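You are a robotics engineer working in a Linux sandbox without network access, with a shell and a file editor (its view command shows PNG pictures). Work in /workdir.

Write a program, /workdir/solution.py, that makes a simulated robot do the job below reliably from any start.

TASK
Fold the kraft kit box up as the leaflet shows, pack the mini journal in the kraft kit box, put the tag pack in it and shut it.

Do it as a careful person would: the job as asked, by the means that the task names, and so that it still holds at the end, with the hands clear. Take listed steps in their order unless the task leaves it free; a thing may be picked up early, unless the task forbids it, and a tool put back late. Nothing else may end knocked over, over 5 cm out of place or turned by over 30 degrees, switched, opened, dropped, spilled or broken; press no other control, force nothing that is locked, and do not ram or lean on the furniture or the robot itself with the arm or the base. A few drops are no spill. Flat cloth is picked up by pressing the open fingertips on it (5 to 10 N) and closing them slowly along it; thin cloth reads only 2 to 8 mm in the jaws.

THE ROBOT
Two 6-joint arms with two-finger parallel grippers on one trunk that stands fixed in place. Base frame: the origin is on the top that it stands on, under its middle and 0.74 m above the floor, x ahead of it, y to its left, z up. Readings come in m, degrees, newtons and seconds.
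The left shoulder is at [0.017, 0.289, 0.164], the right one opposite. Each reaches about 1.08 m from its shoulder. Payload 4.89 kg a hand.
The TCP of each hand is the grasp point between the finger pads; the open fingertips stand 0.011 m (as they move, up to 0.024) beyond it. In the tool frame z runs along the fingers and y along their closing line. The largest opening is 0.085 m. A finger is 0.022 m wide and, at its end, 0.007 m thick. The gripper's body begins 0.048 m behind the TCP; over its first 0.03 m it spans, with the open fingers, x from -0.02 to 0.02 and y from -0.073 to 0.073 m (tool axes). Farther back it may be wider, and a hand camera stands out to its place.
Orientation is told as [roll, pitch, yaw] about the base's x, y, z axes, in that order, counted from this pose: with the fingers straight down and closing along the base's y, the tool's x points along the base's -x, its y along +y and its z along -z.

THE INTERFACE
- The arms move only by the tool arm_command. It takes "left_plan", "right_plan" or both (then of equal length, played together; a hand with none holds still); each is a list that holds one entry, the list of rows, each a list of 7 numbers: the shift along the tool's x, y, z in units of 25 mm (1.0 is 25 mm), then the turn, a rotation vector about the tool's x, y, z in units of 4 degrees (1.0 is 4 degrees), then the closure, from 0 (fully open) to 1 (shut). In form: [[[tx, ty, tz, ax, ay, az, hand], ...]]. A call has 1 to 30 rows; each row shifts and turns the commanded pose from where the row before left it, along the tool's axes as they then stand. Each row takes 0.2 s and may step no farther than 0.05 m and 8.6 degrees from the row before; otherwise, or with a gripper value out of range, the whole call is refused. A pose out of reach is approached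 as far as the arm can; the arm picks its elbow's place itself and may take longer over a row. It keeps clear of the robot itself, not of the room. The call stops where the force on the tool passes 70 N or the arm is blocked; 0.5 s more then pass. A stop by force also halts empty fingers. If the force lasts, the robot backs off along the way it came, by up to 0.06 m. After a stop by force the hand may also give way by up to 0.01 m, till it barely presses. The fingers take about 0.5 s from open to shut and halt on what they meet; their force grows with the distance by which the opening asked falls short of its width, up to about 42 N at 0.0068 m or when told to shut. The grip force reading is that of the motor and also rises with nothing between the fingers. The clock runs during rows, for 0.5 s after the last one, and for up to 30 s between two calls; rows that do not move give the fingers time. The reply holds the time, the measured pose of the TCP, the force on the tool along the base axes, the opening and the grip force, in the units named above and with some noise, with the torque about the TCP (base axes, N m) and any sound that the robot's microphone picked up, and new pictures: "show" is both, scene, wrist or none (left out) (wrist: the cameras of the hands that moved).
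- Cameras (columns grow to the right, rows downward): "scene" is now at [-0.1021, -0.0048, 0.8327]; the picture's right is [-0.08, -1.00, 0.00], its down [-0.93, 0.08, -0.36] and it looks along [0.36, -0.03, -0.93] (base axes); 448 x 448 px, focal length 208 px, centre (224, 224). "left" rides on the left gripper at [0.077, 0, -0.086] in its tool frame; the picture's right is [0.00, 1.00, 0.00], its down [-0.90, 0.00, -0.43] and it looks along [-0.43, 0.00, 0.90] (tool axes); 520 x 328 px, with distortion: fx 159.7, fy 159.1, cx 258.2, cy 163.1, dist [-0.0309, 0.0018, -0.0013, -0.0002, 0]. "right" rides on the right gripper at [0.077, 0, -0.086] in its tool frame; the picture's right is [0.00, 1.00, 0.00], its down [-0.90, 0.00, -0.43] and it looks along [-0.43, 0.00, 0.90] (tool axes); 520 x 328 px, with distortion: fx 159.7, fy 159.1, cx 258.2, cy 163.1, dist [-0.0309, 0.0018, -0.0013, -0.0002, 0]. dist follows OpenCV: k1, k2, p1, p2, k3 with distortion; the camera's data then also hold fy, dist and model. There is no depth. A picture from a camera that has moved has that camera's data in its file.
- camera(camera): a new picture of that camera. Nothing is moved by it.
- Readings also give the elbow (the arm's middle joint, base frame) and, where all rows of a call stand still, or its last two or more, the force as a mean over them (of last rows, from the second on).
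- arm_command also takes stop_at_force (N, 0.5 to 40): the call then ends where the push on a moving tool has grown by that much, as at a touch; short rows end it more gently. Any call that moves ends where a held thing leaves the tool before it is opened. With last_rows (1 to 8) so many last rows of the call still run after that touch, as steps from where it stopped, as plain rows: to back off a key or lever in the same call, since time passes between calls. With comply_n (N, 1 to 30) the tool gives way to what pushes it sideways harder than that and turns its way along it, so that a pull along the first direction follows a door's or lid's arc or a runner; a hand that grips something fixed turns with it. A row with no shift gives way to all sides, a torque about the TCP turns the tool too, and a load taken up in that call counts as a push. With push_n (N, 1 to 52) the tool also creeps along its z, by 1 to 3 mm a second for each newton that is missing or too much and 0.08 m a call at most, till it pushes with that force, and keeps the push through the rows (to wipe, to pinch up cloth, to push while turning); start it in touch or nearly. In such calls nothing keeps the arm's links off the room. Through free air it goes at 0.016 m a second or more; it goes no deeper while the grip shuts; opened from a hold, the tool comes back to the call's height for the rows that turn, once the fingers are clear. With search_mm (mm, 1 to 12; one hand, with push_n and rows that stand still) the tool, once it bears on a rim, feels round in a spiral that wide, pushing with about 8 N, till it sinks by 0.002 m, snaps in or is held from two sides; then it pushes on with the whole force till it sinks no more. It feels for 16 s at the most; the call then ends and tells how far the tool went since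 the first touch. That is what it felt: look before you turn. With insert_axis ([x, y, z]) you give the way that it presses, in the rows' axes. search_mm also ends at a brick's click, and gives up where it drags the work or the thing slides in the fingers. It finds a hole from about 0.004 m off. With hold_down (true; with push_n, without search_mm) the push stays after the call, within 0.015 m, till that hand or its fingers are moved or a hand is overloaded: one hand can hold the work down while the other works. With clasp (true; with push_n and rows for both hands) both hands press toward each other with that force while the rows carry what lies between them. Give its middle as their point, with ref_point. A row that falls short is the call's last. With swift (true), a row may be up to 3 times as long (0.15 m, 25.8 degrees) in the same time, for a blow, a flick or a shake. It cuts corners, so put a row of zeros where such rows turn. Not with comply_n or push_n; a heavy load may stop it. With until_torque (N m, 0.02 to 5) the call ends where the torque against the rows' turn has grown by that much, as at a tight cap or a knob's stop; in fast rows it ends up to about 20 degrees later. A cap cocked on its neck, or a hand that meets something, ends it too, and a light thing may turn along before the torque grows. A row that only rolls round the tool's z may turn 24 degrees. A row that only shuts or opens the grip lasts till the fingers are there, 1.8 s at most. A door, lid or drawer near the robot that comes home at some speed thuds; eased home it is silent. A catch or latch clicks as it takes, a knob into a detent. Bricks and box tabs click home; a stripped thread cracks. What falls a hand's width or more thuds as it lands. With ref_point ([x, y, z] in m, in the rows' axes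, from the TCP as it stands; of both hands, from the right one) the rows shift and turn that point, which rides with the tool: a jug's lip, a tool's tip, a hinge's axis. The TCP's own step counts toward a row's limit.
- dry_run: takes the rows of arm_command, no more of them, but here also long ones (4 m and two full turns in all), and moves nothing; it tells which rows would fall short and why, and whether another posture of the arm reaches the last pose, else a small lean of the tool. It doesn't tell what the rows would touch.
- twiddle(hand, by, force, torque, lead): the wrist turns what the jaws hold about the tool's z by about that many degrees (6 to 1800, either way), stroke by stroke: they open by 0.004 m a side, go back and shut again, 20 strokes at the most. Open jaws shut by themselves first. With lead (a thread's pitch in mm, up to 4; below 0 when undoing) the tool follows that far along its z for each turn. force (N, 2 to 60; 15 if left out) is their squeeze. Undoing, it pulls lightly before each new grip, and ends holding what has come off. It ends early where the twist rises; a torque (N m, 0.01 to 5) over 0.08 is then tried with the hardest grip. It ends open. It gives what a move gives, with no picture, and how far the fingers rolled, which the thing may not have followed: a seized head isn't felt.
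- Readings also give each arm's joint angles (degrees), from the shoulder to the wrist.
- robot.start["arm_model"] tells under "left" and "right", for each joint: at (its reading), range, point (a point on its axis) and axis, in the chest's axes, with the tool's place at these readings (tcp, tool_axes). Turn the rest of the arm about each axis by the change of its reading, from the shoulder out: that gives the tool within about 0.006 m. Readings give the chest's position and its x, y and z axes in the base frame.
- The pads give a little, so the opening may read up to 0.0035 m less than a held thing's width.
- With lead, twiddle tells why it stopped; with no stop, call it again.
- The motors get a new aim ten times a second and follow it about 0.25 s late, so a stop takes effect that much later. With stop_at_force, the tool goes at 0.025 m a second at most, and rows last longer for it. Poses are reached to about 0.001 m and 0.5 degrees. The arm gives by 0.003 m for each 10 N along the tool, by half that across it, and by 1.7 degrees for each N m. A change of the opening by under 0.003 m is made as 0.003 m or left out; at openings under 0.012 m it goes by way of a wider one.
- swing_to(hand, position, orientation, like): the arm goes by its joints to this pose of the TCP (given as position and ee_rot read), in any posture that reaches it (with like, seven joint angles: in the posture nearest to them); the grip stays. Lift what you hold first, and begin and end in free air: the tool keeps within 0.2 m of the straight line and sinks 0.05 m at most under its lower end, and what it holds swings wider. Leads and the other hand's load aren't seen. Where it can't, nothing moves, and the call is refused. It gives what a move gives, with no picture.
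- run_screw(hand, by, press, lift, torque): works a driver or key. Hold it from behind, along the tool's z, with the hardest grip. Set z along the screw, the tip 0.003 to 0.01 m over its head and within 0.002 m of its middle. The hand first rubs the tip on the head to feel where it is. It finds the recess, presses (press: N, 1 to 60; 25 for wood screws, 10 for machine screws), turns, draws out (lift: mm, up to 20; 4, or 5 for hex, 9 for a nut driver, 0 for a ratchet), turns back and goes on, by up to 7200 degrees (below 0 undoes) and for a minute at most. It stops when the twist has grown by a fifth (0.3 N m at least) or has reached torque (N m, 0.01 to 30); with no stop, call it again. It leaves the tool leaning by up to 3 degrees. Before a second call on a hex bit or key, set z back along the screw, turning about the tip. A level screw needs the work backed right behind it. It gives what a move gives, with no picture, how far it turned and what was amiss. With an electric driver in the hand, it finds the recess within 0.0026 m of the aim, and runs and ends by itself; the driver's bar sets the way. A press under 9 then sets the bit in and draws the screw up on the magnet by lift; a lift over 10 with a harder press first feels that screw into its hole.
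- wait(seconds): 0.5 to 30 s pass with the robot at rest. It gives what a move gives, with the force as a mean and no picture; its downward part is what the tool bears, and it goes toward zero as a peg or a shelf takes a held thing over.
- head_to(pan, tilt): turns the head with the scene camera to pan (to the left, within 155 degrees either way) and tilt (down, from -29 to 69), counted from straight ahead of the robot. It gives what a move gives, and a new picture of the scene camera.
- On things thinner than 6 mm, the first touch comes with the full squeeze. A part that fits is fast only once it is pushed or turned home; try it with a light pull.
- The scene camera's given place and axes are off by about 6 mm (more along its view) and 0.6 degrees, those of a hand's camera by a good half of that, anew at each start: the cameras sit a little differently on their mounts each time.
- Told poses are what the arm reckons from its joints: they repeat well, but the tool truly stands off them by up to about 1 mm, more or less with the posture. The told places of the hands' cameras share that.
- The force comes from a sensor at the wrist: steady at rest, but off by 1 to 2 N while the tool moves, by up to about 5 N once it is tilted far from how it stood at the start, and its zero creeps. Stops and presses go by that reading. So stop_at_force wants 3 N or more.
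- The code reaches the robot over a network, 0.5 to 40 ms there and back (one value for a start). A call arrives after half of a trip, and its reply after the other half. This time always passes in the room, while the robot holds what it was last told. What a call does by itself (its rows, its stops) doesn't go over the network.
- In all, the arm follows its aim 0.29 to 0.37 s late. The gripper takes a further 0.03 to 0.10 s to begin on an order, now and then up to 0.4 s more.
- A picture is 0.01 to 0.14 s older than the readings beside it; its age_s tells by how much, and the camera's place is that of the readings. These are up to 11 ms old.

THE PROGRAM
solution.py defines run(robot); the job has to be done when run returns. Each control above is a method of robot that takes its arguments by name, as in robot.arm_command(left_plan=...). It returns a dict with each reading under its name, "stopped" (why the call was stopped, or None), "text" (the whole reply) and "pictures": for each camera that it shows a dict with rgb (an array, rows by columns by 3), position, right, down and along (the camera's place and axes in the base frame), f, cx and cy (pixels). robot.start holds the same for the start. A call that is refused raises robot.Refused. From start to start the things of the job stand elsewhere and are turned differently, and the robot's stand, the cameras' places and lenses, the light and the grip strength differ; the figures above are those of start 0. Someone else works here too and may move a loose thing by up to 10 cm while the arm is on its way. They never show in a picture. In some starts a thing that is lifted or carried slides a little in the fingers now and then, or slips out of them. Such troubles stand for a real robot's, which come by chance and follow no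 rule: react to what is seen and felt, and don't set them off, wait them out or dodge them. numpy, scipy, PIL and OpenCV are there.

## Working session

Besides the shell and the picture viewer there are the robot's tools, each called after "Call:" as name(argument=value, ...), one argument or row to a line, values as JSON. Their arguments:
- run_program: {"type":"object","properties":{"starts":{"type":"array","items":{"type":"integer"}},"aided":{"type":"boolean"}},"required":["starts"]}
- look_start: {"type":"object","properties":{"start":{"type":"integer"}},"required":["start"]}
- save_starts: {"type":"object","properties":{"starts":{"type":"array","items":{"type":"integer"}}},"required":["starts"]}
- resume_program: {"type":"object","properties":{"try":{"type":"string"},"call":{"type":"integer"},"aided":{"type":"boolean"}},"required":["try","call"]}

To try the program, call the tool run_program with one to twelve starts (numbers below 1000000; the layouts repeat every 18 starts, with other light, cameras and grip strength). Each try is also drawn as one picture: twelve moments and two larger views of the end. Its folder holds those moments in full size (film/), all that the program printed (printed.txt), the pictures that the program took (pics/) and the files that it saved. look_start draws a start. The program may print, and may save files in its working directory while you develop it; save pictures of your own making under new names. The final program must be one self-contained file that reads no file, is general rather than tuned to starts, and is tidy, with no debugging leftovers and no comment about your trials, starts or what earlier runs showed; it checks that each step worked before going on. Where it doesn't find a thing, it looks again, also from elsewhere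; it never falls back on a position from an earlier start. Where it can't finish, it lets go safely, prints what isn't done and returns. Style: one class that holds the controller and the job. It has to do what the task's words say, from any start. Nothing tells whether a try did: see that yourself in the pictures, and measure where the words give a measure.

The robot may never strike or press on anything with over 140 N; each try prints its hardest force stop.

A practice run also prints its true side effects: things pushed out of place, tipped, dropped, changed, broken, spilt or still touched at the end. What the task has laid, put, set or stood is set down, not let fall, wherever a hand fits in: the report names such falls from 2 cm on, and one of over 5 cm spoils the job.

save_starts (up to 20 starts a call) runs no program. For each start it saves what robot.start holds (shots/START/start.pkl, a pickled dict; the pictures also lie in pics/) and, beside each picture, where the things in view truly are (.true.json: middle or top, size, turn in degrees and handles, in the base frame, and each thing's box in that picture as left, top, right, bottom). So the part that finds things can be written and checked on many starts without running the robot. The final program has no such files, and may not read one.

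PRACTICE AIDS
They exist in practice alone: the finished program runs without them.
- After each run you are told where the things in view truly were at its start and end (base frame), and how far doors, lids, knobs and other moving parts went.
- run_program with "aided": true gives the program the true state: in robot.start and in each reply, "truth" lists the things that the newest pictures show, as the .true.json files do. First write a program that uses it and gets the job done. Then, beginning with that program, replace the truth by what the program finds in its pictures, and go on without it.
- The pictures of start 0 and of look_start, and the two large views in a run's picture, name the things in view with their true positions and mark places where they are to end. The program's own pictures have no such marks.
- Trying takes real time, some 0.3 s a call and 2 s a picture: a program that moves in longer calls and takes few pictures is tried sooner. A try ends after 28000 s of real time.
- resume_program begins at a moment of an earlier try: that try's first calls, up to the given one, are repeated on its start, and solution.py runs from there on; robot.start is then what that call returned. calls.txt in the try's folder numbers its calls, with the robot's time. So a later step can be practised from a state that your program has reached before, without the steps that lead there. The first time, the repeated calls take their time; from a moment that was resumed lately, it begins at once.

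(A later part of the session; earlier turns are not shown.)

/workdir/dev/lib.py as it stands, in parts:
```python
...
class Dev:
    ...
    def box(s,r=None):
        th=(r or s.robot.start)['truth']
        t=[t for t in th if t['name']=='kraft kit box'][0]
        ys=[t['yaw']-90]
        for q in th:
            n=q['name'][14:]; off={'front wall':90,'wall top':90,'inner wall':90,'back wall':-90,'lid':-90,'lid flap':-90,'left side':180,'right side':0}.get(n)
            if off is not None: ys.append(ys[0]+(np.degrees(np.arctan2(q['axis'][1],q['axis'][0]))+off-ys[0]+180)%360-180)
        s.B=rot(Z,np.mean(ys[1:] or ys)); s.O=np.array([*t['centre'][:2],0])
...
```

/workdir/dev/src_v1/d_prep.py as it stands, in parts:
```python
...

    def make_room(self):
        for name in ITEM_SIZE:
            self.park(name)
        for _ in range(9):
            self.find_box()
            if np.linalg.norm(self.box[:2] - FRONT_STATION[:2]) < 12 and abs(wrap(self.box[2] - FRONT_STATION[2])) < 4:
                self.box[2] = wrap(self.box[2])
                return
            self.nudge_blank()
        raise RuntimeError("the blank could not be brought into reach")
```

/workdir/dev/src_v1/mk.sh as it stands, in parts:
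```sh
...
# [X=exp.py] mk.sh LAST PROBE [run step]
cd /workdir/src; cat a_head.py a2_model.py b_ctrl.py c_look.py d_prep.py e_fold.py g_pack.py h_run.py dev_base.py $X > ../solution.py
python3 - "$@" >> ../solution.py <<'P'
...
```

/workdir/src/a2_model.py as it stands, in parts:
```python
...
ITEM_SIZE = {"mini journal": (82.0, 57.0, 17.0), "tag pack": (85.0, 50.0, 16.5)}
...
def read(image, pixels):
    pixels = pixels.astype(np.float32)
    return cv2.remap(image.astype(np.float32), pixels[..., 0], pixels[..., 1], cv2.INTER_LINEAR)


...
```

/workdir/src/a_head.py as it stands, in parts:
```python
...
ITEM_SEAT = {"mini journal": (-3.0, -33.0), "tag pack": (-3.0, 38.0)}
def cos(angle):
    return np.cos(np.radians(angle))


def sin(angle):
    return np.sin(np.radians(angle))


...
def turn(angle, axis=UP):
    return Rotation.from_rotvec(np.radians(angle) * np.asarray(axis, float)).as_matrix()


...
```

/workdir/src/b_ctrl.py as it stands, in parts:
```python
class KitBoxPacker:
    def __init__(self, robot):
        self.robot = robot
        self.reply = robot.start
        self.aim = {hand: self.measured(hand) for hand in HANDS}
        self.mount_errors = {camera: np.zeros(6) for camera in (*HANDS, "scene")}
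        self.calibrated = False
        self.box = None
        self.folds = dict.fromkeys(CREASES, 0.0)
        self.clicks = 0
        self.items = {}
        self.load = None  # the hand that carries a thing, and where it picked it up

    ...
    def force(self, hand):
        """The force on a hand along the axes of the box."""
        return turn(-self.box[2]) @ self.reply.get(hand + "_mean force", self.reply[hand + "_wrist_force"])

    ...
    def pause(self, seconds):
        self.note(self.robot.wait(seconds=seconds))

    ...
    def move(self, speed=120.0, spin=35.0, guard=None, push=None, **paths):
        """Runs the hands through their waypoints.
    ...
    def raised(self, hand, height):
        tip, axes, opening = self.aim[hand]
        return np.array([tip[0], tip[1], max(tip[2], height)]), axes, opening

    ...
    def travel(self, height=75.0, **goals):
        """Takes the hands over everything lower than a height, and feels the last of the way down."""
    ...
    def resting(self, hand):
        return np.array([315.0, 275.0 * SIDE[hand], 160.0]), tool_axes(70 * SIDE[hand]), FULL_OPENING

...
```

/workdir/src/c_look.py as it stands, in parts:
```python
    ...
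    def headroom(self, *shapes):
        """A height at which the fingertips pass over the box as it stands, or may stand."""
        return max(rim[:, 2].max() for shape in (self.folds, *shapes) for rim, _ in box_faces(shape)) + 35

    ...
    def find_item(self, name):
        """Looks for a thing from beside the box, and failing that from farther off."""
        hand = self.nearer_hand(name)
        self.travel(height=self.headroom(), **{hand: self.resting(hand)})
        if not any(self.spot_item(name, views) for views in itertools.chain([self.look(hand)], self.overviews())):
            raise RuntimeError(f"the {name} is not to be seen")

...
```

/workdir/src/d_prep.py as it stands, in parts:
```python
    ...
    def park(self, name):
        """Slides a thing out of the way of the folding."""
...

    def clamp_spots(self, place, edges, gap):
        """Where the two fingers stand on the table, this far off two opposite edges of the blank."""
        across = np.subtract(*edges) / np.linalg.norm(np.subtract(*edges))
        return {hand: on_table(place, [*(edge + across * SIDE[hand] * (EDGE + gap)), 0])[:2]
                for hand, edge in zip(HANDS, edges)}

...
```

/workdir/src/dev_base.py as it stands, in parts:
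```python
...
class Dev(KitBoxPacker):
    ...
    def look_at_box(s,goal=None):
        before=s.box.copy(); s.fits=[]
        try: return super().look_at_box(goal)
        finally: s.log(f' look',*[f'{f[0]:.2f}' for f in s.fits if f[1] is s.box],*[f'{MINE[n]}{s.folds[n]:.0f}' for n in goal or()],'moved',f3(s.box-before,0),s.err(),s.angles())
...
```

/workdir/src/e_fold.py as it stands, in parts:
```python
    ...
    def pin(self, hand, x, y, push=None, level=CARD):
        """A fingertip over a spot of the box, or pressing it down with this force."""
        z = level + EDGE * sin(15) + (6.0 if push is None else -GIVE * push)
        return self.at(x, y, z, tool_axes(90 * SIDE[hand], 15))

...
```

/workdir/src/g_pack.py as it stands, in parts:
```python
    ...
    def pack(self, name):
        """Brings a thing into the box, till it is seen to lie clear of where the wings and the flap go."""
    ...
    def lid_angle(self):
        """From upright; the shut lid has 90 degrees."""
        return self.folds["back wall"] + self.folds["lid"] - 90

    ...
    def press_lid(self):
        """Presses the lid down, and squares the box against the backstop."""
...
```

```bash
cd /workdir/src; cat e_fold.py
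```

```text
    # ---------------------------------------------------------------- folding
    # A crease keeps only part of a bend, so each panel is bent well past its goal and held there.

    def pin(self, hand, x, y, push=None, level=CARD):
        """A fingertip over a spot of the box, or pressing it down with this force."""
        z = level + EDGE * sin(15) + (6.0 if push is None else -GIVE * push)
        return self.at(x, y, z, tool_axes(90 * SIDE[hand], 15))

    def wall_grip(self, hand, y, z, lean=0.0, back=0.0, opening=WALL_GRIP):
        """Astride the front wall, the wrist leaning to the hand's own side."""
        return self.at(65.5, y + SIDE[hand] * back * sin(lean), z + back * cos(lean),
                       tool_axes(90 * SIDE[hand], lean), opening)

    def take_wall(self, hand, y, z, lean=0.0):
        self.travel(height=self.headroom(), **{hand: self.wall_grip(hand, y, z, lean, 50, 30)})
        self.descend(**{hand: self.wall_grip(hand, y, z, lean, 0, 30)})
        if not WALL_GRIP + 0.8 < self.grip(hand, WALL_GRIP) < 13.0:
            raise RuntimeError("the front wall is not between the fingers")

    def leave_wall(self, hand):
        self.grip(hand, 30.0)
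        self.move(speed=80.0, **{hand: [self.backed(hand, 65.0)]})

    def slide_box(self, station, y, z, lean=0.0):
        """Slides the box, whose front wall the right hand holds, to a station and lets go."""
        path = []
        for self.box in np.linspace(self.box, station, 5):
            path.append(self.wall_grip("right", y, z, lean))
        self.move(speed=55.0, spin=20.0, right=path)
        self.leave_wall("right")

    def beside(self, hand, x, spots):
        """A path on the hand's own side of the box, by the (y, z) of the inner edge of its fingertips."""
        return [self.at(x, SIDE[hand] * (y + EDGE), z, tool_axes(90 * SIDE[hand])) for y, z in spots]

    def fold_over(self, hand, x, edge, over, away):
        """Presses on a flat panel's edge, takes it up and bends it over; the other hand holds the card down."""
        holder, spot = OTHER[hand], (x, -44 * SIDE[hand])
        self.travel(**{holder: self.pin(holder, *spot), hand: self.beside(hand, x, [(edge + 9, 5)])[0]})
        self.move(speed=15.0, **{holder: [self.pin(holder, *spot, push=42)]})
        self.trim(hand)
        self.move(speed=12.0, **{hand: self.beside(hand, x, [(edge + 9, HOVER), (edge + 2, HOVER), (edge + 1, -0.3),
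                                                             (edge - 4.5, -0.3), (edge - 5, 4), (edge - 7, 10)])})
        self.move(speed=27.0, **{hand: self.beside(hand, x, over)})
        self.pause(5.5)
        self.move(speed=50.0, **{hand: self.beside(hand, x, away)})
        self.move(speed=60.0, **{holder: [self.raised(holder, 65)]})

    def fold_side(self, hand):
        self.fold_over(hand, 0, 125.5, over=[(115.5, 18), (110, 25), (100, 26), (88, 25), (66, 22), (57, 15)],
                       away=[(88, 28), (100, 30), (105, 60)])

    def fold_ear(self, hand, end):
        """Sweeps an ear round its upright crease; end is 1 at the front and -1 at the back."""
        side, holder = SIDE[hand], OTHER[hand]

        def finger(angle, z=None):
            facing = min(angle, 75)
            clear = CARD / 2 + EDGE * abs(cos(angle - facing)) + 10 * abs(sin(angle - facing))
            return self.at(end * (65.7 + 33 * cos(angle) + clear * sin(angle)), side * (90 - 33 * sin(angle) + clear * cos(angle)),
                           z or np.interp(angle, (0, 70, 110), (12, 16, 26)),
                           tool_axes(bearing((end * sin(facing), side * cos(facing))), np.interp(angle, (70, 110), (8, 0))))

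        spot = (-25 if end > 0 else 0, -48 * side)
        self.travel(**{holder: self.pin(holder, *spot), hand: self.at(97 * end, 119 * side, 12, tool_axes(90 * side, 8))})
        self.move(speed=15.0, **{holder: [self.pin(holder, *spot, push=18)]})
        self.move(speed=60.0, **{hand: [finger(angle) for angle in (0, 20, 45, 60, 80, 90, 110, 125, 147)]})
        self.pause(4.5)
        self.move(**{hand: [finger(angle) for angle in (120, 100, 80, 60)] + [finger(60, 65)]})
        self.move(**{holder: [self.raised(holder, 65)]})

    def straighten_sides(self):
        self.travel(**{hand: self.beside(hand, 0, [(110, 28)])[0] for hand in HANDS})
        self.move(speed=30.0, **{hand: self.beside(hand, 0, [(95, 28), (86, 28)]) for hand in HANDS})
        self.pause(2)
        self.move(speed=75.0, **{hand: self.beside(hand, 0, [(105, 28), (105, 60)]) for hand in HANDS})

    def lift_front_edge(self):
        """One finger presses on the blank's front edge and takes it up; the other, kept low, takes it over."""
        def fingers(*stages):
            path = []
            for first_x, first_z, second_x, second_z in stages:
                span = np.array([first_x - second_x, 34.0, first_z - second_z])
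                across = span / np.linalg.norm(span)
                axes = turn(bearing(across) - 90) @ turn(np.degrees(np.arcsin(across[2])), (1, 0, 0)) @ tool_axes(0)
                path.append(self.at(*(second_x + EDGE, -22, second_z) + span / 2, axes, np.linalg.norm(span) - 7))
            return path

        self.travel(right=fingers((163, 5, 168, 6))[0])
        self.trim("right")
        self.move(speed=15.0, right=fingers((155.5, 2, 160.5, 3), (155.5, -1, 160.5, 1.5)))
        self.move(speed=6.0, right=fingers((149.8, -1, 155.5, 1.5)))
        self.move(speed=20.0, right=fingers((149.5, 6, 155, 2), (148.7, 13, 154, 2)))
        self.move(speed=10.0, right=fingers((149.2, 13, 149.2, 2), (154, 13, 149.2, 2)))
        self.move(speed=30.0, right=fingers(*((x + 5, z + 11, x, z) for x, z in ((147, 10), (143.5, 20), (137, 30), (128, 39), (114, 48)))))

    def hold_base(self):
        self.travel(height=self.headroom(), left=self.pin("left", -35, 45))
        self.move(speed=15.0, left=[self.pin("left", -35, 45, push=36)])

    def raise_front_wall(self):
        """Pushes the front wall upright and creases its top over the ears."""
        def finger(*spots):
            return [self.at(x + EDGE, -15, z, tool_axes(0)) for x, z in spots]

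        self.hold_base()
        if self.folds["front wall"] < 25:
            self.lift_front_edge()
        else:
            self.travel(height=110.0, right=finger((135, 40))[0])
        self.move(speed=40.0, right=finger((94, 61), (76, 68), (68, 72), (54, 70), (54, 70)))
        self.move(speed=25.0, right=finger((41, 59), (29, 47), (22, 43), (22, 34), (24, 27), (25.5, 24)))
        self.pause(5)
        self.move(speed=75.0, right=finger((20, 36), (14, 50), (14, 95)))
        self.move(speed=60.0, left=[self.raised("left", 75)])

    def jaws(self, y, rear_x, rear_z, front_x, front_z):
        """A waypoint of the right hand, by the inner edges of its fingertips, which stand one behind the other."""
        lean = np.degrees(np.arctan2(rear_z - front_z, front_x - rear_x))
        return self.at((rear_x + front_x) / 2, y, (rear_z + front_z) / 2, tool_axes(-90, lean, 0),
                       np.hypot(front_x - rear_x, front_z - rear_z))

    def roll_inner_wall(self):
        """Pinches the inner wall down over the ears, and presses its tabs into their slots."""
        jaws = partial(self.jaws, -30)

        def tilted(rear_x):  # one fingertip pushes the inner wall's foot, the other pad backs the wall's top
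            rise = (rear_x - 55.5) * 15 / 32
            return jaws(rear_x, 9, rear_x + np.sqrt(15 ** 2 - rise ** 2), 9 + rise)

        self.hold_base()
        self.travel(height=100.0, right=jaws(60, 130, 130, 82))
        self.move(speed=75.0, right=[jaws(42, 72, 111, 25)])
        self.move(speed=40.0, right=[jaws(10, 70, 72, 27)] * 2)
        for tips in ((36, 45, 71.5, 24), (42, 30, 71.5, 22), (50, 14, 71.5, 14), (48, 9, 71.5, 9), (55.5, 9, 70.5, 9)):
            self.move(speed=20.0, spin=15.0, right=[jaws(*tips)] * 3)
        self.move(speed=80.0, left=[self.raised("left", 65)] + [self.pin("left", 64, 70, level=z) for z in (56, 44)])
        for foot in (66.0, 67.0, 68.0):
            self.move(speed=15.0, left=[self.pin("left", 64, 70, push=0, level=45)])
            self.move(spin=10.0, right=[tilted(foot)])
            self.move(speed=10.0, left=[self.pin("left", 64, 70, push=40, level=42)])
            self.pause(1)
            self.move(spin=10.0, right=[tilted(61.0), jaws(55.5, 9, 71.5, 9)])
            if self.clicks > 1:
                break
        self.pause(4)
        self.move(speed=60.0, left=[self.raised("left", 75), self.pin("left", -35, 90, level=75)])
        self.leave_wall("right")
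        if not self.clicks:
            raise RuntimeError("the tabs have not clicked home")
        self.folds.update({"wall top": 85.0, "inner wall": 94.0, "left front ear": 89.0, "right front ear": 89.0})

    def fold_wing(self, hand):
        self.fold_over(hand, -183, 112.9, over=[(102.5, 16), (97, 21), (91, 21), (82, 20), (66, 18), (58, 16), (51, 11)],
                       away=[(58, 17), (68, 22), (82, 24), (97, 24), (102, 60)])

    def lift_lid(self):
        """Swings the lid and the back wall up by the left wing, far enough for a finger to get behind."""
        def grip(angle, opening=0.0, back=0.0):
            lean = angle - 12
            return self.at(-69 - 130 * cos(angle) + 12 * sin(angle) + back * sin(lean), 80,
                           CARD / 2 + 130 * sin(angle) + 12 * cos(angle) + back * cos(lean), tool_axes(180, lean, 0), opening)

        self.travel(left=grip(0, 32, 50))
        self.descend(left=grip(0, 32))
        if not 1.5 < self.grip("left", 0.0) < 5.0:
            raise RuntimeError("the wing is not between the fingers")
        self.move(speed=75.0, spin=25.0, left=[grip(angle) for angle in range(10, 71, 10)])
        self.pause(3)
        self.move(speed=75.0, spin=25.0, left=[grip(angle) for angle in (60, 50, 40, 32)])
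        self.grip("left", 32.0)
        self.move(speed=100.0, left=[grip(32, 32, 60)])
        self.folds["back wall"] = 31.0

    def fold_back_wall_and_flap(self):
        """Pushes the back wall upright by the flap's edge, then pinches the flap and bends it."""
        def behind(angle, opening=FULL_OPENING, gap=0.0):
            return self.at(-69 - 197 * cos(angle) - CARD / 2 - gap + max(opening, CARD) / 2, 45, 197 * sin(angle) - 21,
                           tool_axes(90), opening)

        def on_flap(angle, bend, opening=0.0, back=0.0):
            lean = angle - 90 + bend
            return self.at(-69 - 167 * cos(angle) + (7.5 + back) * sin(lean), 45,
                           CARD / 2 + 167 * sin(angle) + (7.5 + back) * cos(lean), tool_axes(90, lean, 0), opening)

        self.take_wall("right", -55, 22, 20)
        if self.folds["back wall"] < 22:
            self.lift_lid()
        start = self.folds["back wall"]
        self.travel(height=self.headroom(), left=behind(start, gap=20))
        self.move(speed=70.0, left=[behind(angle) for angle in np.linspace(start, 91, 8)])
        self.move(speed=50.0, left=[behind(91, opening) for opening in (60, 40, 20, 0, 0, 0)])
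        if not 1.5 < self.width("left") < 5.0:
            raise RuntimeError("the flap is not between the fingers")
        self.pause(5)
        self.move(speed=60.0, spin=20.0, left=[on_flap(91 - 45 * share, 102 * share) for share in np.linspace(0.1, 1, 10)])
        self.pause(3)
        self.move(speed=60.0, spin=25.0, left=[on_flap(45, bend) for bend in (85, 70, 57)])
        self.grip("left", 26.0)
        self.move(speed=80.0, left=[on_flap(45, 57, 26, 55)])
        self.slide_box(PACK_STATION, -55, 22, 20)
```

```bash
cd /workdir/src; cat g_pack.py h_run.py; cat dev_base.py; cat /workdir/lg.sh
```

```text
    # ---------------------------------------------------------------- packing and shutting

    def carry_in(self, name):
        """Picks a thing up by its long sides and sets it down on its seat in the box."""
        _, width, _ = ITEM_SIZE[name]
        self.find_item(name)
        if np.linalg.norm(self.items[name][:2] - self.parking_spot(self.nearer_hand(name))) > 45:
            self.park(name)
        hand, place = self.nearer_hand(name), self.items[name]
        self.travel(height=self.headroom(), **{OTHER[hand]: self.resting(OTHER[hand])})
        middle = wrist_roll_middle(hand, np.array([*place[:2], 0]), TOOL_DOWN)
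        axes = tool_axes(middle + (place[2] - middle + 90) % 180 - 90)
        self.travel(**{hand: (np.array([*place[:2], 3.0]), axes, FULL_OPENING - 5)})
        self.grip(hand, width + 4)
        squeeze = width - 6
        if abs(self.grip(hand, squeeze) - width + 1) > 3:
            raise RuntimeError(f"the {name} is not between the fingers")

        self.load = (hand, self.aim[hand])
        seat = np.array(ITEM_SEAT[name])
        self.move(speed=90.0, **{hand: self.route(hand, self.at(*seat, CARRY, tool_axes(180), squeeze), CARRY)})
        held, score = search_box(self.look(hand), self.mount_errors, name, self.box, CARRY - 3)
        if self.width(hand) < width - 4:
            raise RuntimeError(f"the {name} has slipped out of the fingers")
        if score > 0.45:  # it may sit off the middle of the fingers
            seat[0] += np.clip(seat[0] - held[0], -30, 30)
        self.move(speed=40.0, **{hand: [self.at(*seat, CARRY, tool_axes(180), squeeze)]})
        self.trim(hand)
        if self.move(guard=4.0, **{hand: [self.at(*seat, 14, tool_axes(180), squeeze)]}) and self.aim[hand][0][2] > 30:
            raise RuntimeError(f"the {name} has met the rim of the box")
        self.move(speed=8.0, guard=4.0, **{hand: [self.at(*seat, 4, tool_axes(180), squeeze)]})
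        self.load = None
        self.grip(hand, width + 8)
        self.move(speed=80.0, **{hand: [self.raised(hand, 75)]})

    def slide_to_seat(self, name, place):
        """Slides a thing within the box with a fingertip on its top."""
        hand = "left" if ITEM_SEAT[name][1] > 0 else "right"
        self.take_wall(OTHER[hand], -50 * SIDE[hand], 24, 15)
        self.drag(hand, CARD + ITEM_SIZE[name][2], [
            self.at(x, y, 0, tool_axes(90 * SIDE[hand] + heading)) for x, y, heading in np.linspace(place, (*ITEM_SEAT[name], 0), 4)])
        self.leave_wall(OTHER[hand])

    def pack(self, name):
        """Brings a thing into the box, till it is seen to lie clear of where the wings and the flap go."""
        for _ in range(5):
            views = self.look_at_box()
            place, score, level = max(((*search_box(views, self.mount_errors, name, self.box, level), level)
                                       for level in (CARD, 16.0, 29.0, 42.0)), key=lambda found: found[1])
            inside = score > 0.5 and abs(place[0]) < 70 and abs(place[1]) < 92
            extent = np.abs(on_table(place, item_faces(name)[0][0])).max(axis=0)
            if inside and level == CARD and extent[0] < 56 and extent[1] < 75 and abs(place[1] - ITEM_SEAT[name][1]) < 7:
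                return
            if inside:
                self.slide_to_seat(name, place)
            elif score > 0.5:
                self.items[name] = np.array([*on_table(self.box, (*place[:2], 0))[:2], self.box[2] + place[2]])
                self.park(name)
            else:
                self.bring_to(PACK_STATION)
                self.carry_in(name)
        raise RuntimeError(f"the {name} does not lie in its place")

    def backstop(self, x, z, y=0.0):
        """Shut fingers behind the box, by the face that they turn to it."""
        return self.at(x - EDGE, y, z, tool_axes(180))

    def lid_angle(self):
        """From upright; the shut lid has 90 degrees."""
        return self.folds["back wall"] + self.folds["lid"] - 90

    def shut(self):
        """One finger pushes the lid over and keeps it down, while the other curls the flap in behind the front wall."""
        def astride(wall, lid, flap=None, inward=0.0, gap=0.0):
            x, z = -69 - 39 * cos(wall) + 128 * sin(lid), CARD / 2 + 39 * sin(wall) + 128 * cos(lid)
            slope = max(lid, 0.0)
            rear_x, rear_z = x - 18 * sin(slope) - 1.5 * cos(slope) - gap, z - 18 * cos(slope) + 1.5 * sin(slope)
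            if flap is None:
                return self.jaws(0, rear_x, rear_z, rear_x + 80, rear_z)
            return self.jaws(0, rear_x, rear_z, x + 13 * sin(lid + flap) - 1.5 * cos(lid + flap) - inward,
                             z + 13 * cos(lid + flap) + 1.5 * sin(lid + flap))

        wall, lid = self.folds["back wall"], self.lid_angle()
        swing = np.linspace((wall, lid), (min(90.0, wall + 0.55 * (42 - lid)), 42.0), 7)
        self.take_wall("left", 48, 27, 40)
        self.travel(height=self.headroom(), right=astride(wall, lid, gap=15))
        self.move(speed=80.0, right=[astride(*angles) for angles in swing])
        self.grip("left", 30.0)
        self.move(left=[self.backed("left", 90)] + [
            self.backstop(*spot) for spot in ((-40, 70, 150), (-105, 70, 130), (-105, 70), (-105, 15))])
        self.move(speed=25.0, left=[self.backstop(-69.5, 15)])
        self.move(speed=40.0, right=[astride(90, angle) for angle in (52, 61, 70)])
        for pose in ((70, 58, 0), (70, 80, 2), (72, 103, 4), (77, 103, 4), (81, 101, 3)):
            self.move(speed=25.0, spin=15.0, right=[astride(90, *pose)])
        self.move(speed=20.0, spin=15.0, right=[self.jaws(0, 39, 56, 66, 49)])
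        self.press_lid()

    def press_lid(self):
        """Presses the lid down, and squares the box against the backstop."""
        jaws = partial(self.jaws, 0)
        self.move(speed=20.0, spin=15.0, right=[jaws(39, 50, 90, 48), jaws(39, 42, 90, 36)])
        self.move(speed=10.0, right=[jaws(39, 41, 80, 36), jaws(39, 41, 71, 36)])
        self.pause(5)
        self.move(speed=12.0, right=[jaws(39, 41, 79, 36), jaws(39, 52, 79, 47)])
        self.move(speed=40.0, right=[jaws(39, 90, 79, 90)], left=[self.backstop(-90, 20)])

    def check_lid(self):
        """Presses the lid home again if it has risen."""
        self.look_at_box({"lid": 92.0})
        if self.lid_angle() < 85:
            self.travel(height=self.headroom(), left=self.backstop(-90, 15), right=self.jaws(0, 39, 75, 90, 75))
            self.move(speed=25.0, left=[self.backstop(-69.5, 15)])
            self.press_lid()
            self.look_at_box({"lid": 92.0})
        if self.lid_angle() < 85:
            raise RuntimeError("the lid stays ajar")

    # ---------------------------------------------------------------- the job

    def fold(self, station, action, goal):
        """Makes a fold at its station, and checks that its creases stay near the angles of the goal."""
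        self.bring_to(station)
        try:
            action()
        except (RuntimeError, self.robot.Refused):
            self.let_go()
            self.look_at_box(goal)
            raise
        self.look_at_box(goal)
        for name, angle in goal.items():
            if self.folds[name] < angle - 13:
                raise RuntimeError(f"the {name} stays at {self.folds[name]:.0f} degrees")

    def steps(self):
        def fold(station, action, *arguments, **goal):
            return partial(self.fold, station, partial(action, *arguments),
                           {name.replace("_", " "): angle for name, angle in goal.items()})

        return [
            ("find the things and make room for the folding", self.prepare),
            ("fold the right side up", fold(FRONT_STATION, self.fold_side, "right", right_side=85)),
            ("fold the left side up", fold(FRONT_STATION, self.fold_side, "left", left_side=85)),
            ("fold the right front ear in", fold(FRONT_STATION, self.fold_ear, "right", 1, right_front_ear=85, right_side=78)),
            ("fold the left front ear in", fold(FRONT_STATION, self.fold_ear, "left", 1, left_front_ear=85, left_side=78)),
            ("set the sides upright", fold(FRONT_STATION, self.straighten_sides, left_side=86, right_side=86)),
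            ("fold the front wall up", fold(FRONT_STATION, self.raise_front_wall, front_wall=49, wall_top=62, inner_wall=10)),
            ("lock the inner wall", fold(FRONT_STATION, self.roll_inner_wall, front_wall=89)),
            ("fold the right back ear in", fold(BACK_STATION, self.fold_ear, "right", -1, right_back_ear=87, right_side=88)),
            ("fold the left back ear in", fold(BACK_STATION, self.fold_ear, "left", -1, left_back_ear=87, left_side=88)),
            ("fold the lid's right wing in", fold(BACK_STATION, self.fold_wing, "right", right_wing=96)),
            ("fold the lid's left wing in", fold(BACK_STATION, self.fold_wing, "left", left_wing=96)),
            ("fold the back wall up and the flap in", fold(BACK_STATION, self.fold_back_wall_and_flap, back_wall=42, flap=56)),
            ("pack the mini journal", partial(self.pack, "mini journal")),
            ("put the tag pack in", partial(self.pack, "tag pack")),
            ("shut the box", fold(PACK_STATION, self.shut, back_wall=87, lid=92, flap=90)),
            ("make sure that the lid stays down", self.check_lid),
        ]

    def attempt(self, what, step):
        for _ in range(4):
            try:
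                step()
                return True
            except (RuntimeError, self.robot.Refused) as trouble:
                print(f"Trying to {what}: {trouble}.")
                with contextlib.suppress(RuntimeError, self.robot.Refused):
                    self.let_go()
        return False

    def do_job(self):
        steps = self.steps()
        while steps and self.attempt(*steps[0]):
            steps.pop(0)
        self.attempt("take the hands clear", lambda: self.travel(
            height=self.headroom(), **{hand: self.resting(hand) for hand in HANDS}))
        print("Not done: " + "; ".join(what for what, _ in steps) + "." if steps else "The box is folded, packed and shut.")


def run(robot):
    KitBoxPacker(robot).do_job()


import pickle,sys
SHORT={'right side':'S+','left side':'S-','right front ear':'E+','left front ear':'E-','front wall':'F','wall top':'T','inner wall':'I','right back ear':'e+','left back ear':'e-','back wall':'B','lid':'L','right lid wing':'W+','left lid wing':'W-','lid flap':'P'}
MINE={'left side':'S+','right side':'S-','left front ear':'E+','right front ear':'E-','front wall':'F','wall top':'T','inner wall':'I','left back ear':'e+','right back ear':'e-','back wall':'B','lid':'L','left wing':'W+','right wing':'W-','flap':'P'}
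def f3(v,n=1): return '['+' '.join(f'{x:.{n}f}' for x in v)+']'
PROBE=()
ONCE=False
class Dev(KitBoxPacker):
    def __init__(s,robot):
        s.logf=open('log.txt','w'); s.vlog=open('moves.txt','w'); s.tr={}; s.now={}; s.shots=[]; s.n=0; s.states=[]; s.fits=[]
        outer=s
        class Count:
            def __getattr__(_,k):
                a=getattr(robot,k)
                if k not in('arm_command','wait','camera','head_to','swing_to'): return a
                def f(**kw):
                    outer.n+=1; r=a(**kw)
                    if k=='camera': outer.take(r)
                    return r
                return f
        super().__init__(Count()); s.take(robot.start)
    def log(s,*a): print(f"{s.reply['t']:.0f}s",*a,file=s.logf,flush=True); print('##',*a,file=s.vlog,flush=True)
    def take(s,r):
        s.now={t['name']:t for t in r.get('truth',[])}; s.tr.update(s.now)
    def true_box(s):
        t=s.tr['kraft kit box']; ys=[t['yaw']-90]
        for q in s.now.values():
            off={'front wall':90,'back wall':-90,'lid':-90,'lid flap':-90,'left side':180,'right side':0}.get(q['name'][14:])
            if off is not None and 'axis' in q: ys.append(ys[0]+wrap(bearing(q['axis'])+off-ys[0]))
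        return np.array([t['centre'][0]*1000,t['centre'][1]*1000,wrap(np.mean(ys[1:] or ys))])
    def true_item(s,n):
        t=s.tr[n]; return np.array([t['centre'][0]*1000,t['centre'][1]*1000,wrap(t['yaw']+90)])
    def angles(s,only=None):
        a={n[14:]:t['now'] for n,t in s.tr.items() if 'now' in t}
        if only is None:
            seen=s.__dict__.setdefault('shown',{}); new={k:v for k,v in a.items() if abs(v-seen.get(k,0))>(8 if 'ear' in k else 2.5)}; seen.update(new)
            return ' '.join(f"{b}{new[k]:.0f}" for k,b in SHORT.items() if k in new)
        r=' '.join(f"{b}{a[k]:.0f}" for k,b in SHORT.items() if k in a and b[0] in only)
        if only=='FTI':
            A=np.cumsum([a.get(k,0) for k in('front wall','wall top','inner wall')]); r+=' tab'+f3([69+cos(A)@[39,7,40.4],1.5+sin(A)@[39,7,40.4]])
        return r
    def err(s,place=None):
        if 'kraft kit box' not in s.tr: return ''
        e=(s.box if place is None else place)-s.true_box(); return 'err'+f3([*(turn(-s.box[2])@[e[0],e[1],0])[:2],wrap(e[2])])
    def look(s,*c):
        v=super().look(*c); tag=sys._getframe(1).f_code.co_name
        s.shots.append(dict(tag=tag,step=s.step,pics=[(x.camera,x.picture) for x in v],truth=dict(s.tr),box=s.box,folds=dict(s.folds),mount=dict(s.mount_errors),t=s.reply['t']))
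        return v
    def fit_box(s,views,place,shape,loose=()):
        r=super().fit_box(views,place,shape,loose); s.shots[-1].update(goal=loose,box=place); s.fits.append(r); return r
    def look_at_box(s,goal=None):
        before=s.box.copy(); s.fits=[]
        try: return super().look_at_box(goal)
        finally: s.log(f' look',*[f'{f[0]:.2f}' for f in s.fits if f[1] is s.box],*[f'{MINE[n]}{s.folds[n]:.0f}' for n in goal or()],'moved',f3(s.box-before,0),s.err(),s.angles())
    def find_box(s,*a,**k):
        s.fits=[]; super().find_box(*a,**k); s.log(f' find_box {max(f[0] for f in s.fits):.2f}',f3(s.box,0),s.err())
    def note(s,r):
        super().note(r)
        if 'click' in r['text'] and 'row' not in sys._getframe(1).f_locals and sys._getframe(1).f_code.co_name=='pause': s.log(' click in pause')
    def attempt(s,what,step):
        def logged():
            try: step()
            except Exception as e:
                s.log('FAIL',repr(e)[:200])
                if ONCE: raise SystemError
                raise
        return super().attempt(what,logged)
    def calibrate(s):
        super().calibrate(); s.log(' calib',f3(s.mount_errors['left']),f3(s.mount_errors['right']),s.err())
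    def spot_item(s,name,views):
        r=super().spot_item(name,views)
        if r and name in s.tr: e=s.items[name]-s.true_item(name); s.log(' ',name,f3(s.items[name],0),'err',f3([e[0],e[1],(e[2]+90)%180-90],0))
        else: s.log(' ',name,r and f3(s.items[name],0))
        return r
    def move(s,*a,**k):
        try: return super().move(*a,**k)
        finally:
            f=sys._getframe(1); names=[]
            while f: names.append(f.f_code.co_name); f=f.f_back
            names=[n for n in names if n not in('<lambda>','move')]
            name=names[0] if names[0] not in('travel','grip','descend','hold_bend') else next(n for n in names if n not in('travel','grip','descend','hold_bend'))+'.'+names[0]
            r=s.reply; t=f"{name} {r['t']:.0f}s"; B=turn(-s.box[2]) if s.box is not None else np.eye(3); O=np.array([*s.box[:2],0]) if s.box is not None else np.zeros(3)
            for h in HANDS:
                F=B@r.get(h+'_mean force',r[h+'_wrist_force'])
                if h in k:
                    p,R,w=s.measured(h); e=B@(p-s.aim[h][0])
                    t+=f" |{h[0].upper()} {f3(B@(p-O))}"+(f" e{f3(e)}" if np.linalg.norm(e)>1.2 else '')+(f" F{f3(F,0)}" if np.linalg.norm(F)>1.8 else '')+(f" w{w:.1f}" if .5<w<84 else '')
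                elif np.linalg.norm(F)>5: t+=f" |{h[0]}F{f3(F,0)}"
            x=[l[:170] for l in r['text'].split('\n') if not l.startswith(('t:','left_','right_','chest','head','left joints','right joints','pictures','truth')) and l!='stopped: None']
            if name in PROBE and s.tr:
                s.robot.camera(camera='scene'); s.robot.camera(camera=next(h for h in HANDS if h in k)); t+=' -> '+s.angles(PROBE[name])+' '+s.err()
            if x: s.log(' !!',t,*x)
            else: print(t,file=s.vlog,flush=True)
    def state(s): return {k:getattr(s,k) for k in('box','folds','items','mount_errors','calibrated','aim')}
    def dump(s): pickle.dump(s.shots,open('shots.pkl','wb')); pickle.dump(s.states,open('states.pkl','wb'))
_sb=search_box
def search_box(views,m,name,box,level):
    p,sc=_sb(views,m,name,box,level); s=DEV[0]; t=s.now.get(name)
    if sc>.5 or level>45: s.log(f'  inbox@{level:.0f}',f3(p,0),f'{sc:.2f}',t and 'true'+f3([*(turn(-box[2])@(np.array(t['centre'])*1000-[*box[:2],0])),(t['yaw']-box[2])%180-90],0))
    return p,sc
DEV=[]
def run(robot):
    s=Dev(robot); DEV.append(s); first=0
    if RESUME: first,st=pickle.loads(RESUME); s.__dict__.update(st)
    try:
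        for k,(what,step) in list(enumerate(s.steps()))[first:LAST+1]:
            s.step=k; s.states.append((k,s.n,pickle.dumps((k,s.state())))); s.log(f'[{k}] call {s.n}',what)
            if not s.attempt(what,step): s.log('GAVE UP'); break
        else: s.log('DONE',s.angles('SEFTIeBLWP'))
    except SystemError: pass
    finally: s.states.append((99,s.n,pickle.dumps((s.step+1,s.state())))); s.dump()
#!/bin/sh
# lg.sh RUN : compact logs
for d in /workdir/runs/$1*; do echo "== $(basename $d)"; python3 - $d/log.txt <<'Q'
import sys,re
out=''
for l in open(sys.argv[1]):
    l=re.sub(r'^\d+s ','',l.strip()).strip()
    m=re.match(r'\[(\d+)\] call (\d+)',l)
    if m: out+=f' [{m[1]}]'; continue
    m=re.match(r'look ?([\d.]*)(.*)moved \[(.*?)\] ?(?:err\[(.*?)\])?(.*)',l)
    if m:
        mv=[float(x) for x in m[3].split()]; er=[float(x) for x in (m[4] or '0').split()]
        out+=(f' {m[1] or "?"}' if float(m[1] or 0)<.62 else '')+(f' mv[{m[3]}]' if max(map(abs,mv))>3 else '')+(f' err[{m[4]}]' if max(map(abs,er))>2.4 else '')+(m[5] if m[4] else m[2].rstrip()); continue
    m=re.match(r'(mini journal|tag pack) (\[.*?\]|False)(?: err \[(.*)\])?',l)
    if m:
        e=[abs(float(x)) for x in (m[3] or '0').split()]
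        out+=f' {m[1][:3]}{m[2]}'+(f'err[{m[3]}]' if max(e)>4 else ''); continue
    if l.startswith('calib'): out+=' cal'+l[l.find('err'):][3:] if 'err' in l else ' cal'; continue
    if l.startswith('!!') and 'click' in l and 'stopped' not in l: out+=' click%d'%l.count('click'); continue
    if l.startswith('find_box'): out+=' fb'+l[8:]; continue
    out+=('\n  '+l[:260]+'\n ' if l.startswith(('!!','FAIL','DONE','GAVE')) else ' '+l)
print(out.rstrip())
Q
done
```

```bash
cd /workdir/src; cat x5.py; ls /workdir; ls /workdir/*.png 2>/dev/null | head -30; grep -n "force(" *.py | head
```

```text
class Dev(Dev):
    def check_lid(s):
        s.travel(height=s.headroom(), right=s.resting("right"), left=s.pin("left", 65, 0, level=44))
        s.move(speed=15.0, left=[s.pin("left", 65, 0, push=0, level=42)])
        for p in (15,30,42):
            s.move(speed=15.0, left=[s.pin("left", 65, 0, push=p, level=42)])
        s.pause(3)
        s.move(speed=20.0, left=[s.raised("left", 55)])
        s.move(speed=60.0, left=[s.raised("left", 80)])
        s.pause(10)
        super().check_lid()
__pycache__
all.png
dev
lg.sh
pics
runs
shots
solution.py
src
start0
z.png
z2.png
/workdir/all.png
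/workdir/z.png
/workdir/z2.png
b_ctrl.py:24:    def force(self, hand):
t2.py:13:            s.move(speed=35,**{h:[P(q,h,z) for q in np.linspace(start,goal,5)] for h in HANDS}); F=[f3(s.force(h),0) for h in HANDS]
```

```bash
cd /workdir/src; cp -r /workdir/src /workdir/dev/src_066; python3 - <<'E'
import re
def sub(f,a,b):
    s=open(f).read(); assert s.count(a)==1,(f,a,s.count(a)); open(f,'w').write(s.replace(a,b))
sub('b_ctrl.py','''    def force(self, hand):
        """The force on a hand along the axes of the box."""
        return turn(-self.box[2]) @ self.reply.get(hand + "_mean force", self.reply[hand + "_wrist_force"])

''','')
sub('b_ctrl.py','''        self.items = {}
''','''        self.items = {}  # where each thing to be packed was last seen on the table
        self.packed = set()
''')
s=open('g_pack.py').read()
i=s.index('        self.press_lid()\n\n    def press_lid')
s=s[:i]+'''        self.move(speed=20.0, spin=15.0, right=[jaws(39, 50, 90, 48), jaws(39, 42, 90, 36)])
        self.move(speed=10.0, right=[jaws(39, 41, 80, 36), jaws(39, 41, 71, 36)])  # squares the box against the backstop
        self.pause(5)
        self.move(speed=12.0, right=[jaws(39, 41, 79, 36), jaws(39, 52, 79, 47)])
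        self.move(speed=40.0, right=[jaws(39, 90, 79, 90)], left=[self.backstop(-90, 20)])

    def seat_lid(self):
        """Presses the lid's edge and the front wall's top down together, and checks that the lid stays there."""
        self.travel(height=self.headroom(), right=self.resting("right"), left=self.pin("left", 65, 0, level=70))
        self.move(speed=15.0, left=[self.pin("left", 65, 0, push=42, level=42)])
        self.pause(3)
        self.move(speed=20.0, left=[self.raised("left", 60)])
        self.look_at_box({"lid": 92.0})
        if self.lid_angle() < 85:
            raise RuntimeError("the lid stays ajar")
'''
s=s.replace("self.move(speed=20.0, spin=15.0, right=[self.jaws(0, 39, 56, 66, 49)])\n        self.move(speed=20.0, spin=15.0, right=[jaws(39, 50, 90, 48), jaws(39, 42, 90, 36)])",
"self.move(speed=20.0, spin=15.0, right=[jaws(39, 56, 66, 49)])\n        self.move(speed=20.0, spin=15.0, right=[jaws(39, 50, 90, 48), jaws(39, 42, 90, 36)])")
s=s.replace('''front wall."""
        def astride''','''front wall."""
        jaws = partial(self.jaws, 0)

        def astride''').replace("return self.jaws(0, rear_x, rear_z, rear_x + 80, rear_z)","return jaws(rear_x, rear_z, rear_x + 80, rear_z)")
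s=s.replace('''            return self.jaws(0, rear_x, rear_z, x + 13 * sin(lid + flap) - 1.5 * cos(lid + flap) - inward,
                             z + 13''','''            return jaws(rear_x, rear_z, x + 13 * sin(lid + flap) - 1.5 * cos(lid + flap) - inward,
                        z + 13''')
s=s.replace('''abs(place[1] - ITEM_SEAT[name][1]) < 7:
                return
''','''abs(place[1] - ITEM_SEAT[name][1]) < 7:
                self.packed.add(name)
                return
''')
s=s.replace('''    def backstop(''','''    def check_packing(self):
        for name in ITEM_SIZE:
            self.pack(name)

    def backstop(''')
open('g_pack.py','w').write(s)
sub('h_run.py','''            self.look_at_box(goal)
            raise
''','''            self.look_at_box(goal)
            self.make_room()
            raise
''')
sub('h_run.py','''            ("shut the box",''','''            ("make sure that both lie clear of the lid", self.check_packing),
            ("shut the box",''')
sub('h_run.py','("make sure that the lid stays down", self.check_lid)','("press the lid home", self.seat_lid)')
sub('d_prep.py','''    def clamp_spots(''','''    def make_room(self):
        """Looks whether the things that still wait on the table have stayed aside."""
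        for name in ITEM_SIZE:
            if name not in self.packed:
                self.find_item(name)
                self.park(name)

    def clamp_spots(''')
E
sed -i "s/('box','folds','items',/('box','folds','items','packed',/" dev_base.py
cat > mkfinal.sh <<'E'
#!/bin/sh
cd /workdir/src; cat a_head.py a2_model.py b_ctrl.py c_look.py d_prep.py e_fold.py g_pack.py h_run.py > ../solution.py; python3 -m py_compile ../solution.py; wc ../solution.py
E
sh mk.sh 17 ""; tail -40 g_pack.py; ls /workdir/pics /workdir/dev | head -80
```

```text
        """One finger pushes the lid over and keeps it down, while the other curls the flap in behind the front wall."""
        jaws = partial(self.jaws, 0)

        def astride(wall, lid, flap=None, inward=0.0, gap=0.0):
            x, z = -69 - 39 * cos(wall) + 128 * sin(lid), CARD / 2 + 39 * sin(wall) + 128 * cos(lid)
            slope = max(lid, 0.0)
            rear_x, rear_z = x - 18 * sin(slope) - 1.5 * cos(slope) - gap, z - 18 * cos(slope) + 1.5 * sin(slope)
            if flap is None:
                return jaws(rear_x, rear_z, rear_x + 80, rear_z)
            return jaws(rear_x, rear_z, x + 13 * sin(lid + flap) - 1.5 * cos(lid + flap) - inward,
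                        z + 13 * cos(lid + flap) + 1.5 * sin(lid + flap))

        wall, lid = self.folds["back wall"], self.lid_angle()
        swing = np.linspace((wall, lid), (min(90.0, wall + 0.55 * (42 - lid)), 42.0), 7)
        self.take_wall("left", 48, 27, 40)
        self.travel(height=self.headroom(), right=astride(wall, lid, gap=15))
        self.move(speed=80.0, right=[astride(*angles) for angles in swing])
        self.grip("left", 30.0)
        self.move(left=[self.backed("left", 90)] + [
            self.backstop(*spot) for spot in ((-40, 70, 150), (-105, 70, 130), (-105, 70), (-105, 15))])
        self.move(speed=25.0, left=[self.backstop(-69.5, 15)])
        self.move(speed=40.0, right=[astride(90, angle) for angle in (52, 61, 70)])
        for pose in ((70, 58, 0), (70, 80, 2), (72, 103, 4), (77, 103, 4), (81, 101, 3)):
            self.move(speed=25.0, spin=15.0, right=[astride(90, *pose)])
        self.move(speed=20.0, spin=15.0, right=[jaws(39, 56, 66, 49)])
        self.move(speed=20.0, spin=15.0, right=[jaws(39, 50, 90, 48), jaws(39, 42, 90, 36)])
        self.move(speed=10.0, right=[jaws(39, 41, 80, 36), jaws(39, 41, 71, 36)])  # squares the box against the backstop
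        self.pause(5)
        self.move(speed=12.0, right=[jaws(39, 41, 79, 36), jaws(39, 52, 79, 47)])
        self.move(speed=40.0, right=[jaws(39, 90, 79, 90)], left=[self.backstop(-90, 20)])

    def seat_lid(self):
        """Presses the lid's edge and the front wall's top down together, and checks that the lid stays there."""
        self.travel(height=self.headroom(), right=self.resting("right"), left=self.pin("left", 65, 0, level=70))
        self.move(speed=15.0, left=[self.pin("left", 65, 0, push=42, level=42)])
        self.pause(3)
        self.move(speed=20.0, left=[self.raised("left", 60)])
        self.look_at_box({"lid": 92.0})
        if self.lid_angle() < 85:
            raise RuntimeError("the lid stays ajar")
/workdir/dev:
e1.py
e10.py
e11.py
e12.py
e13.py
e14.py
e15.py
e16.py
e17.py
e18.py
e2.py
e3.py
e4.py
e5.py
e6.py
e7.py
e8.py
e9.py
e_fold_v2.py
g_pack_v2.py
lg.sh
lib.py
mk.sh
src_066
src_v1
st1.py
st2.py
st3.py
t.py
top.py
util.py

/workdir/pics:
```

View /workdir/z.png

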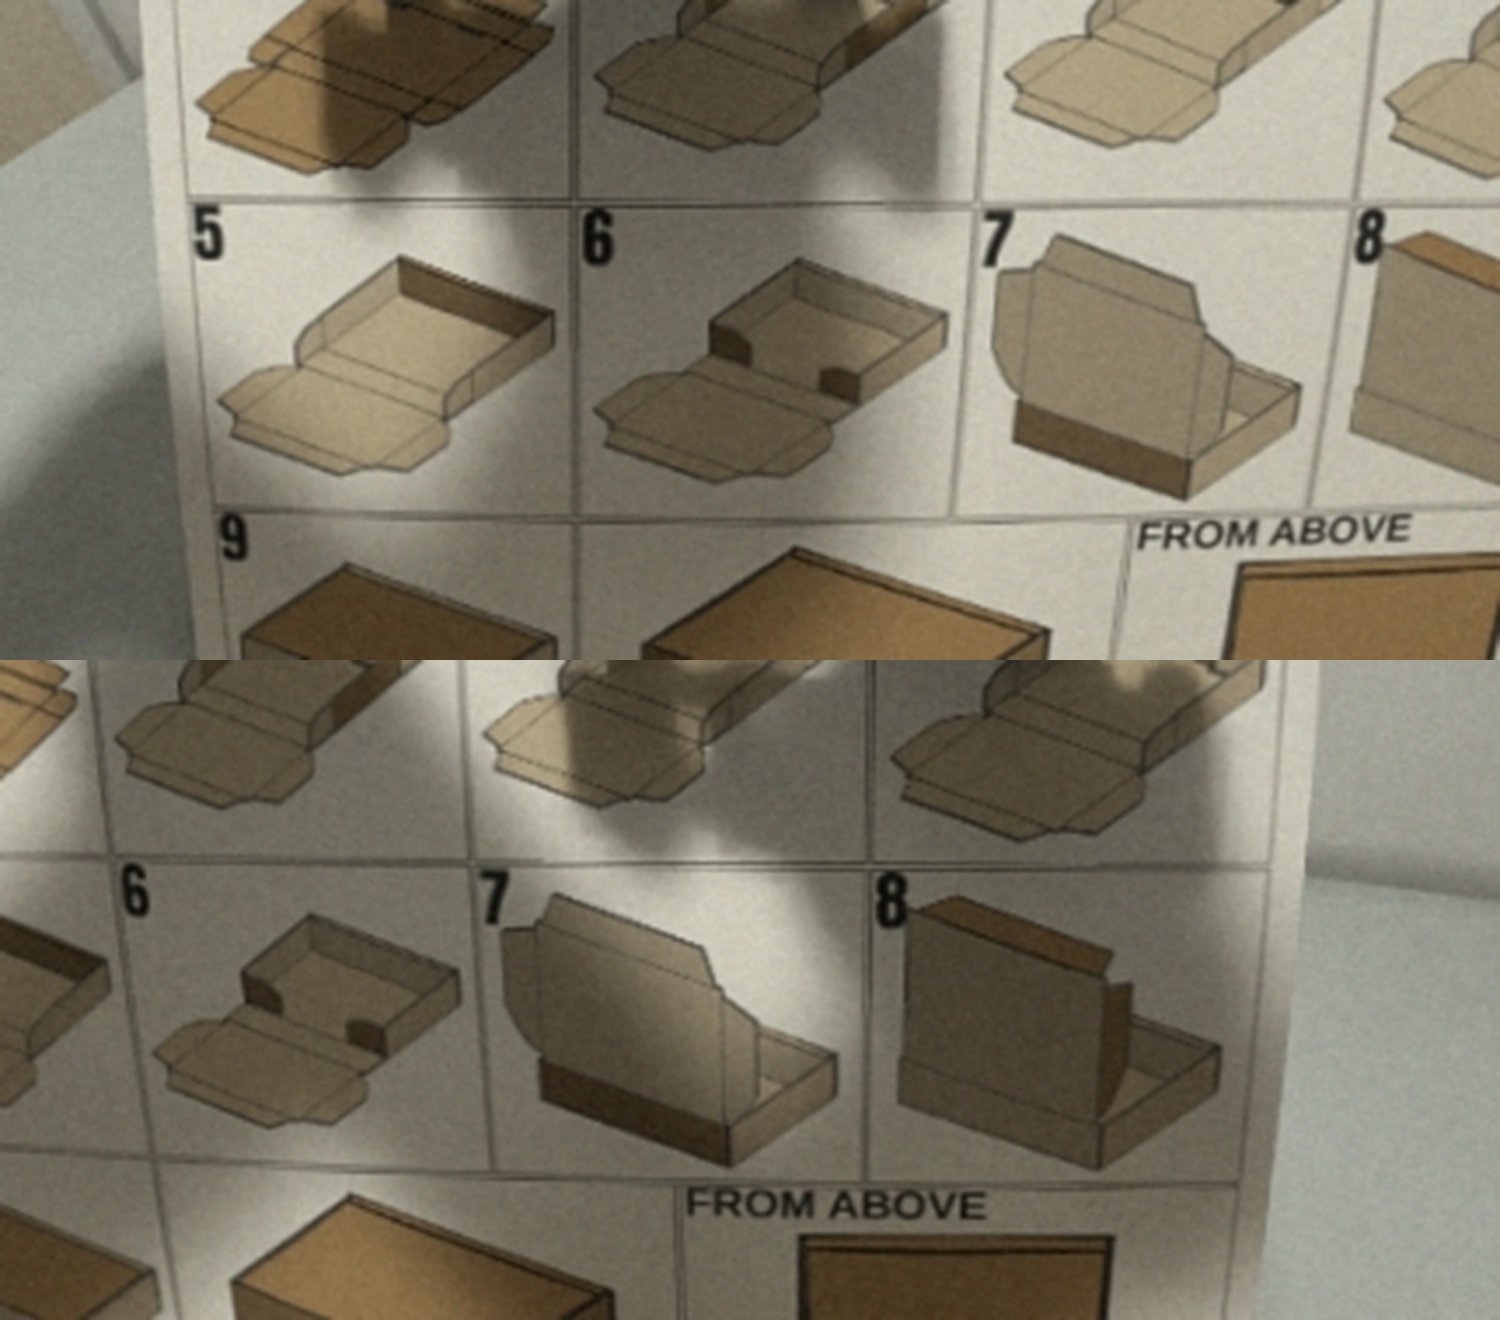

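```bash
cd /workdir/src; sh mkfinal.sh
```

```text
 1109  6947 59774 ../solution.py
```

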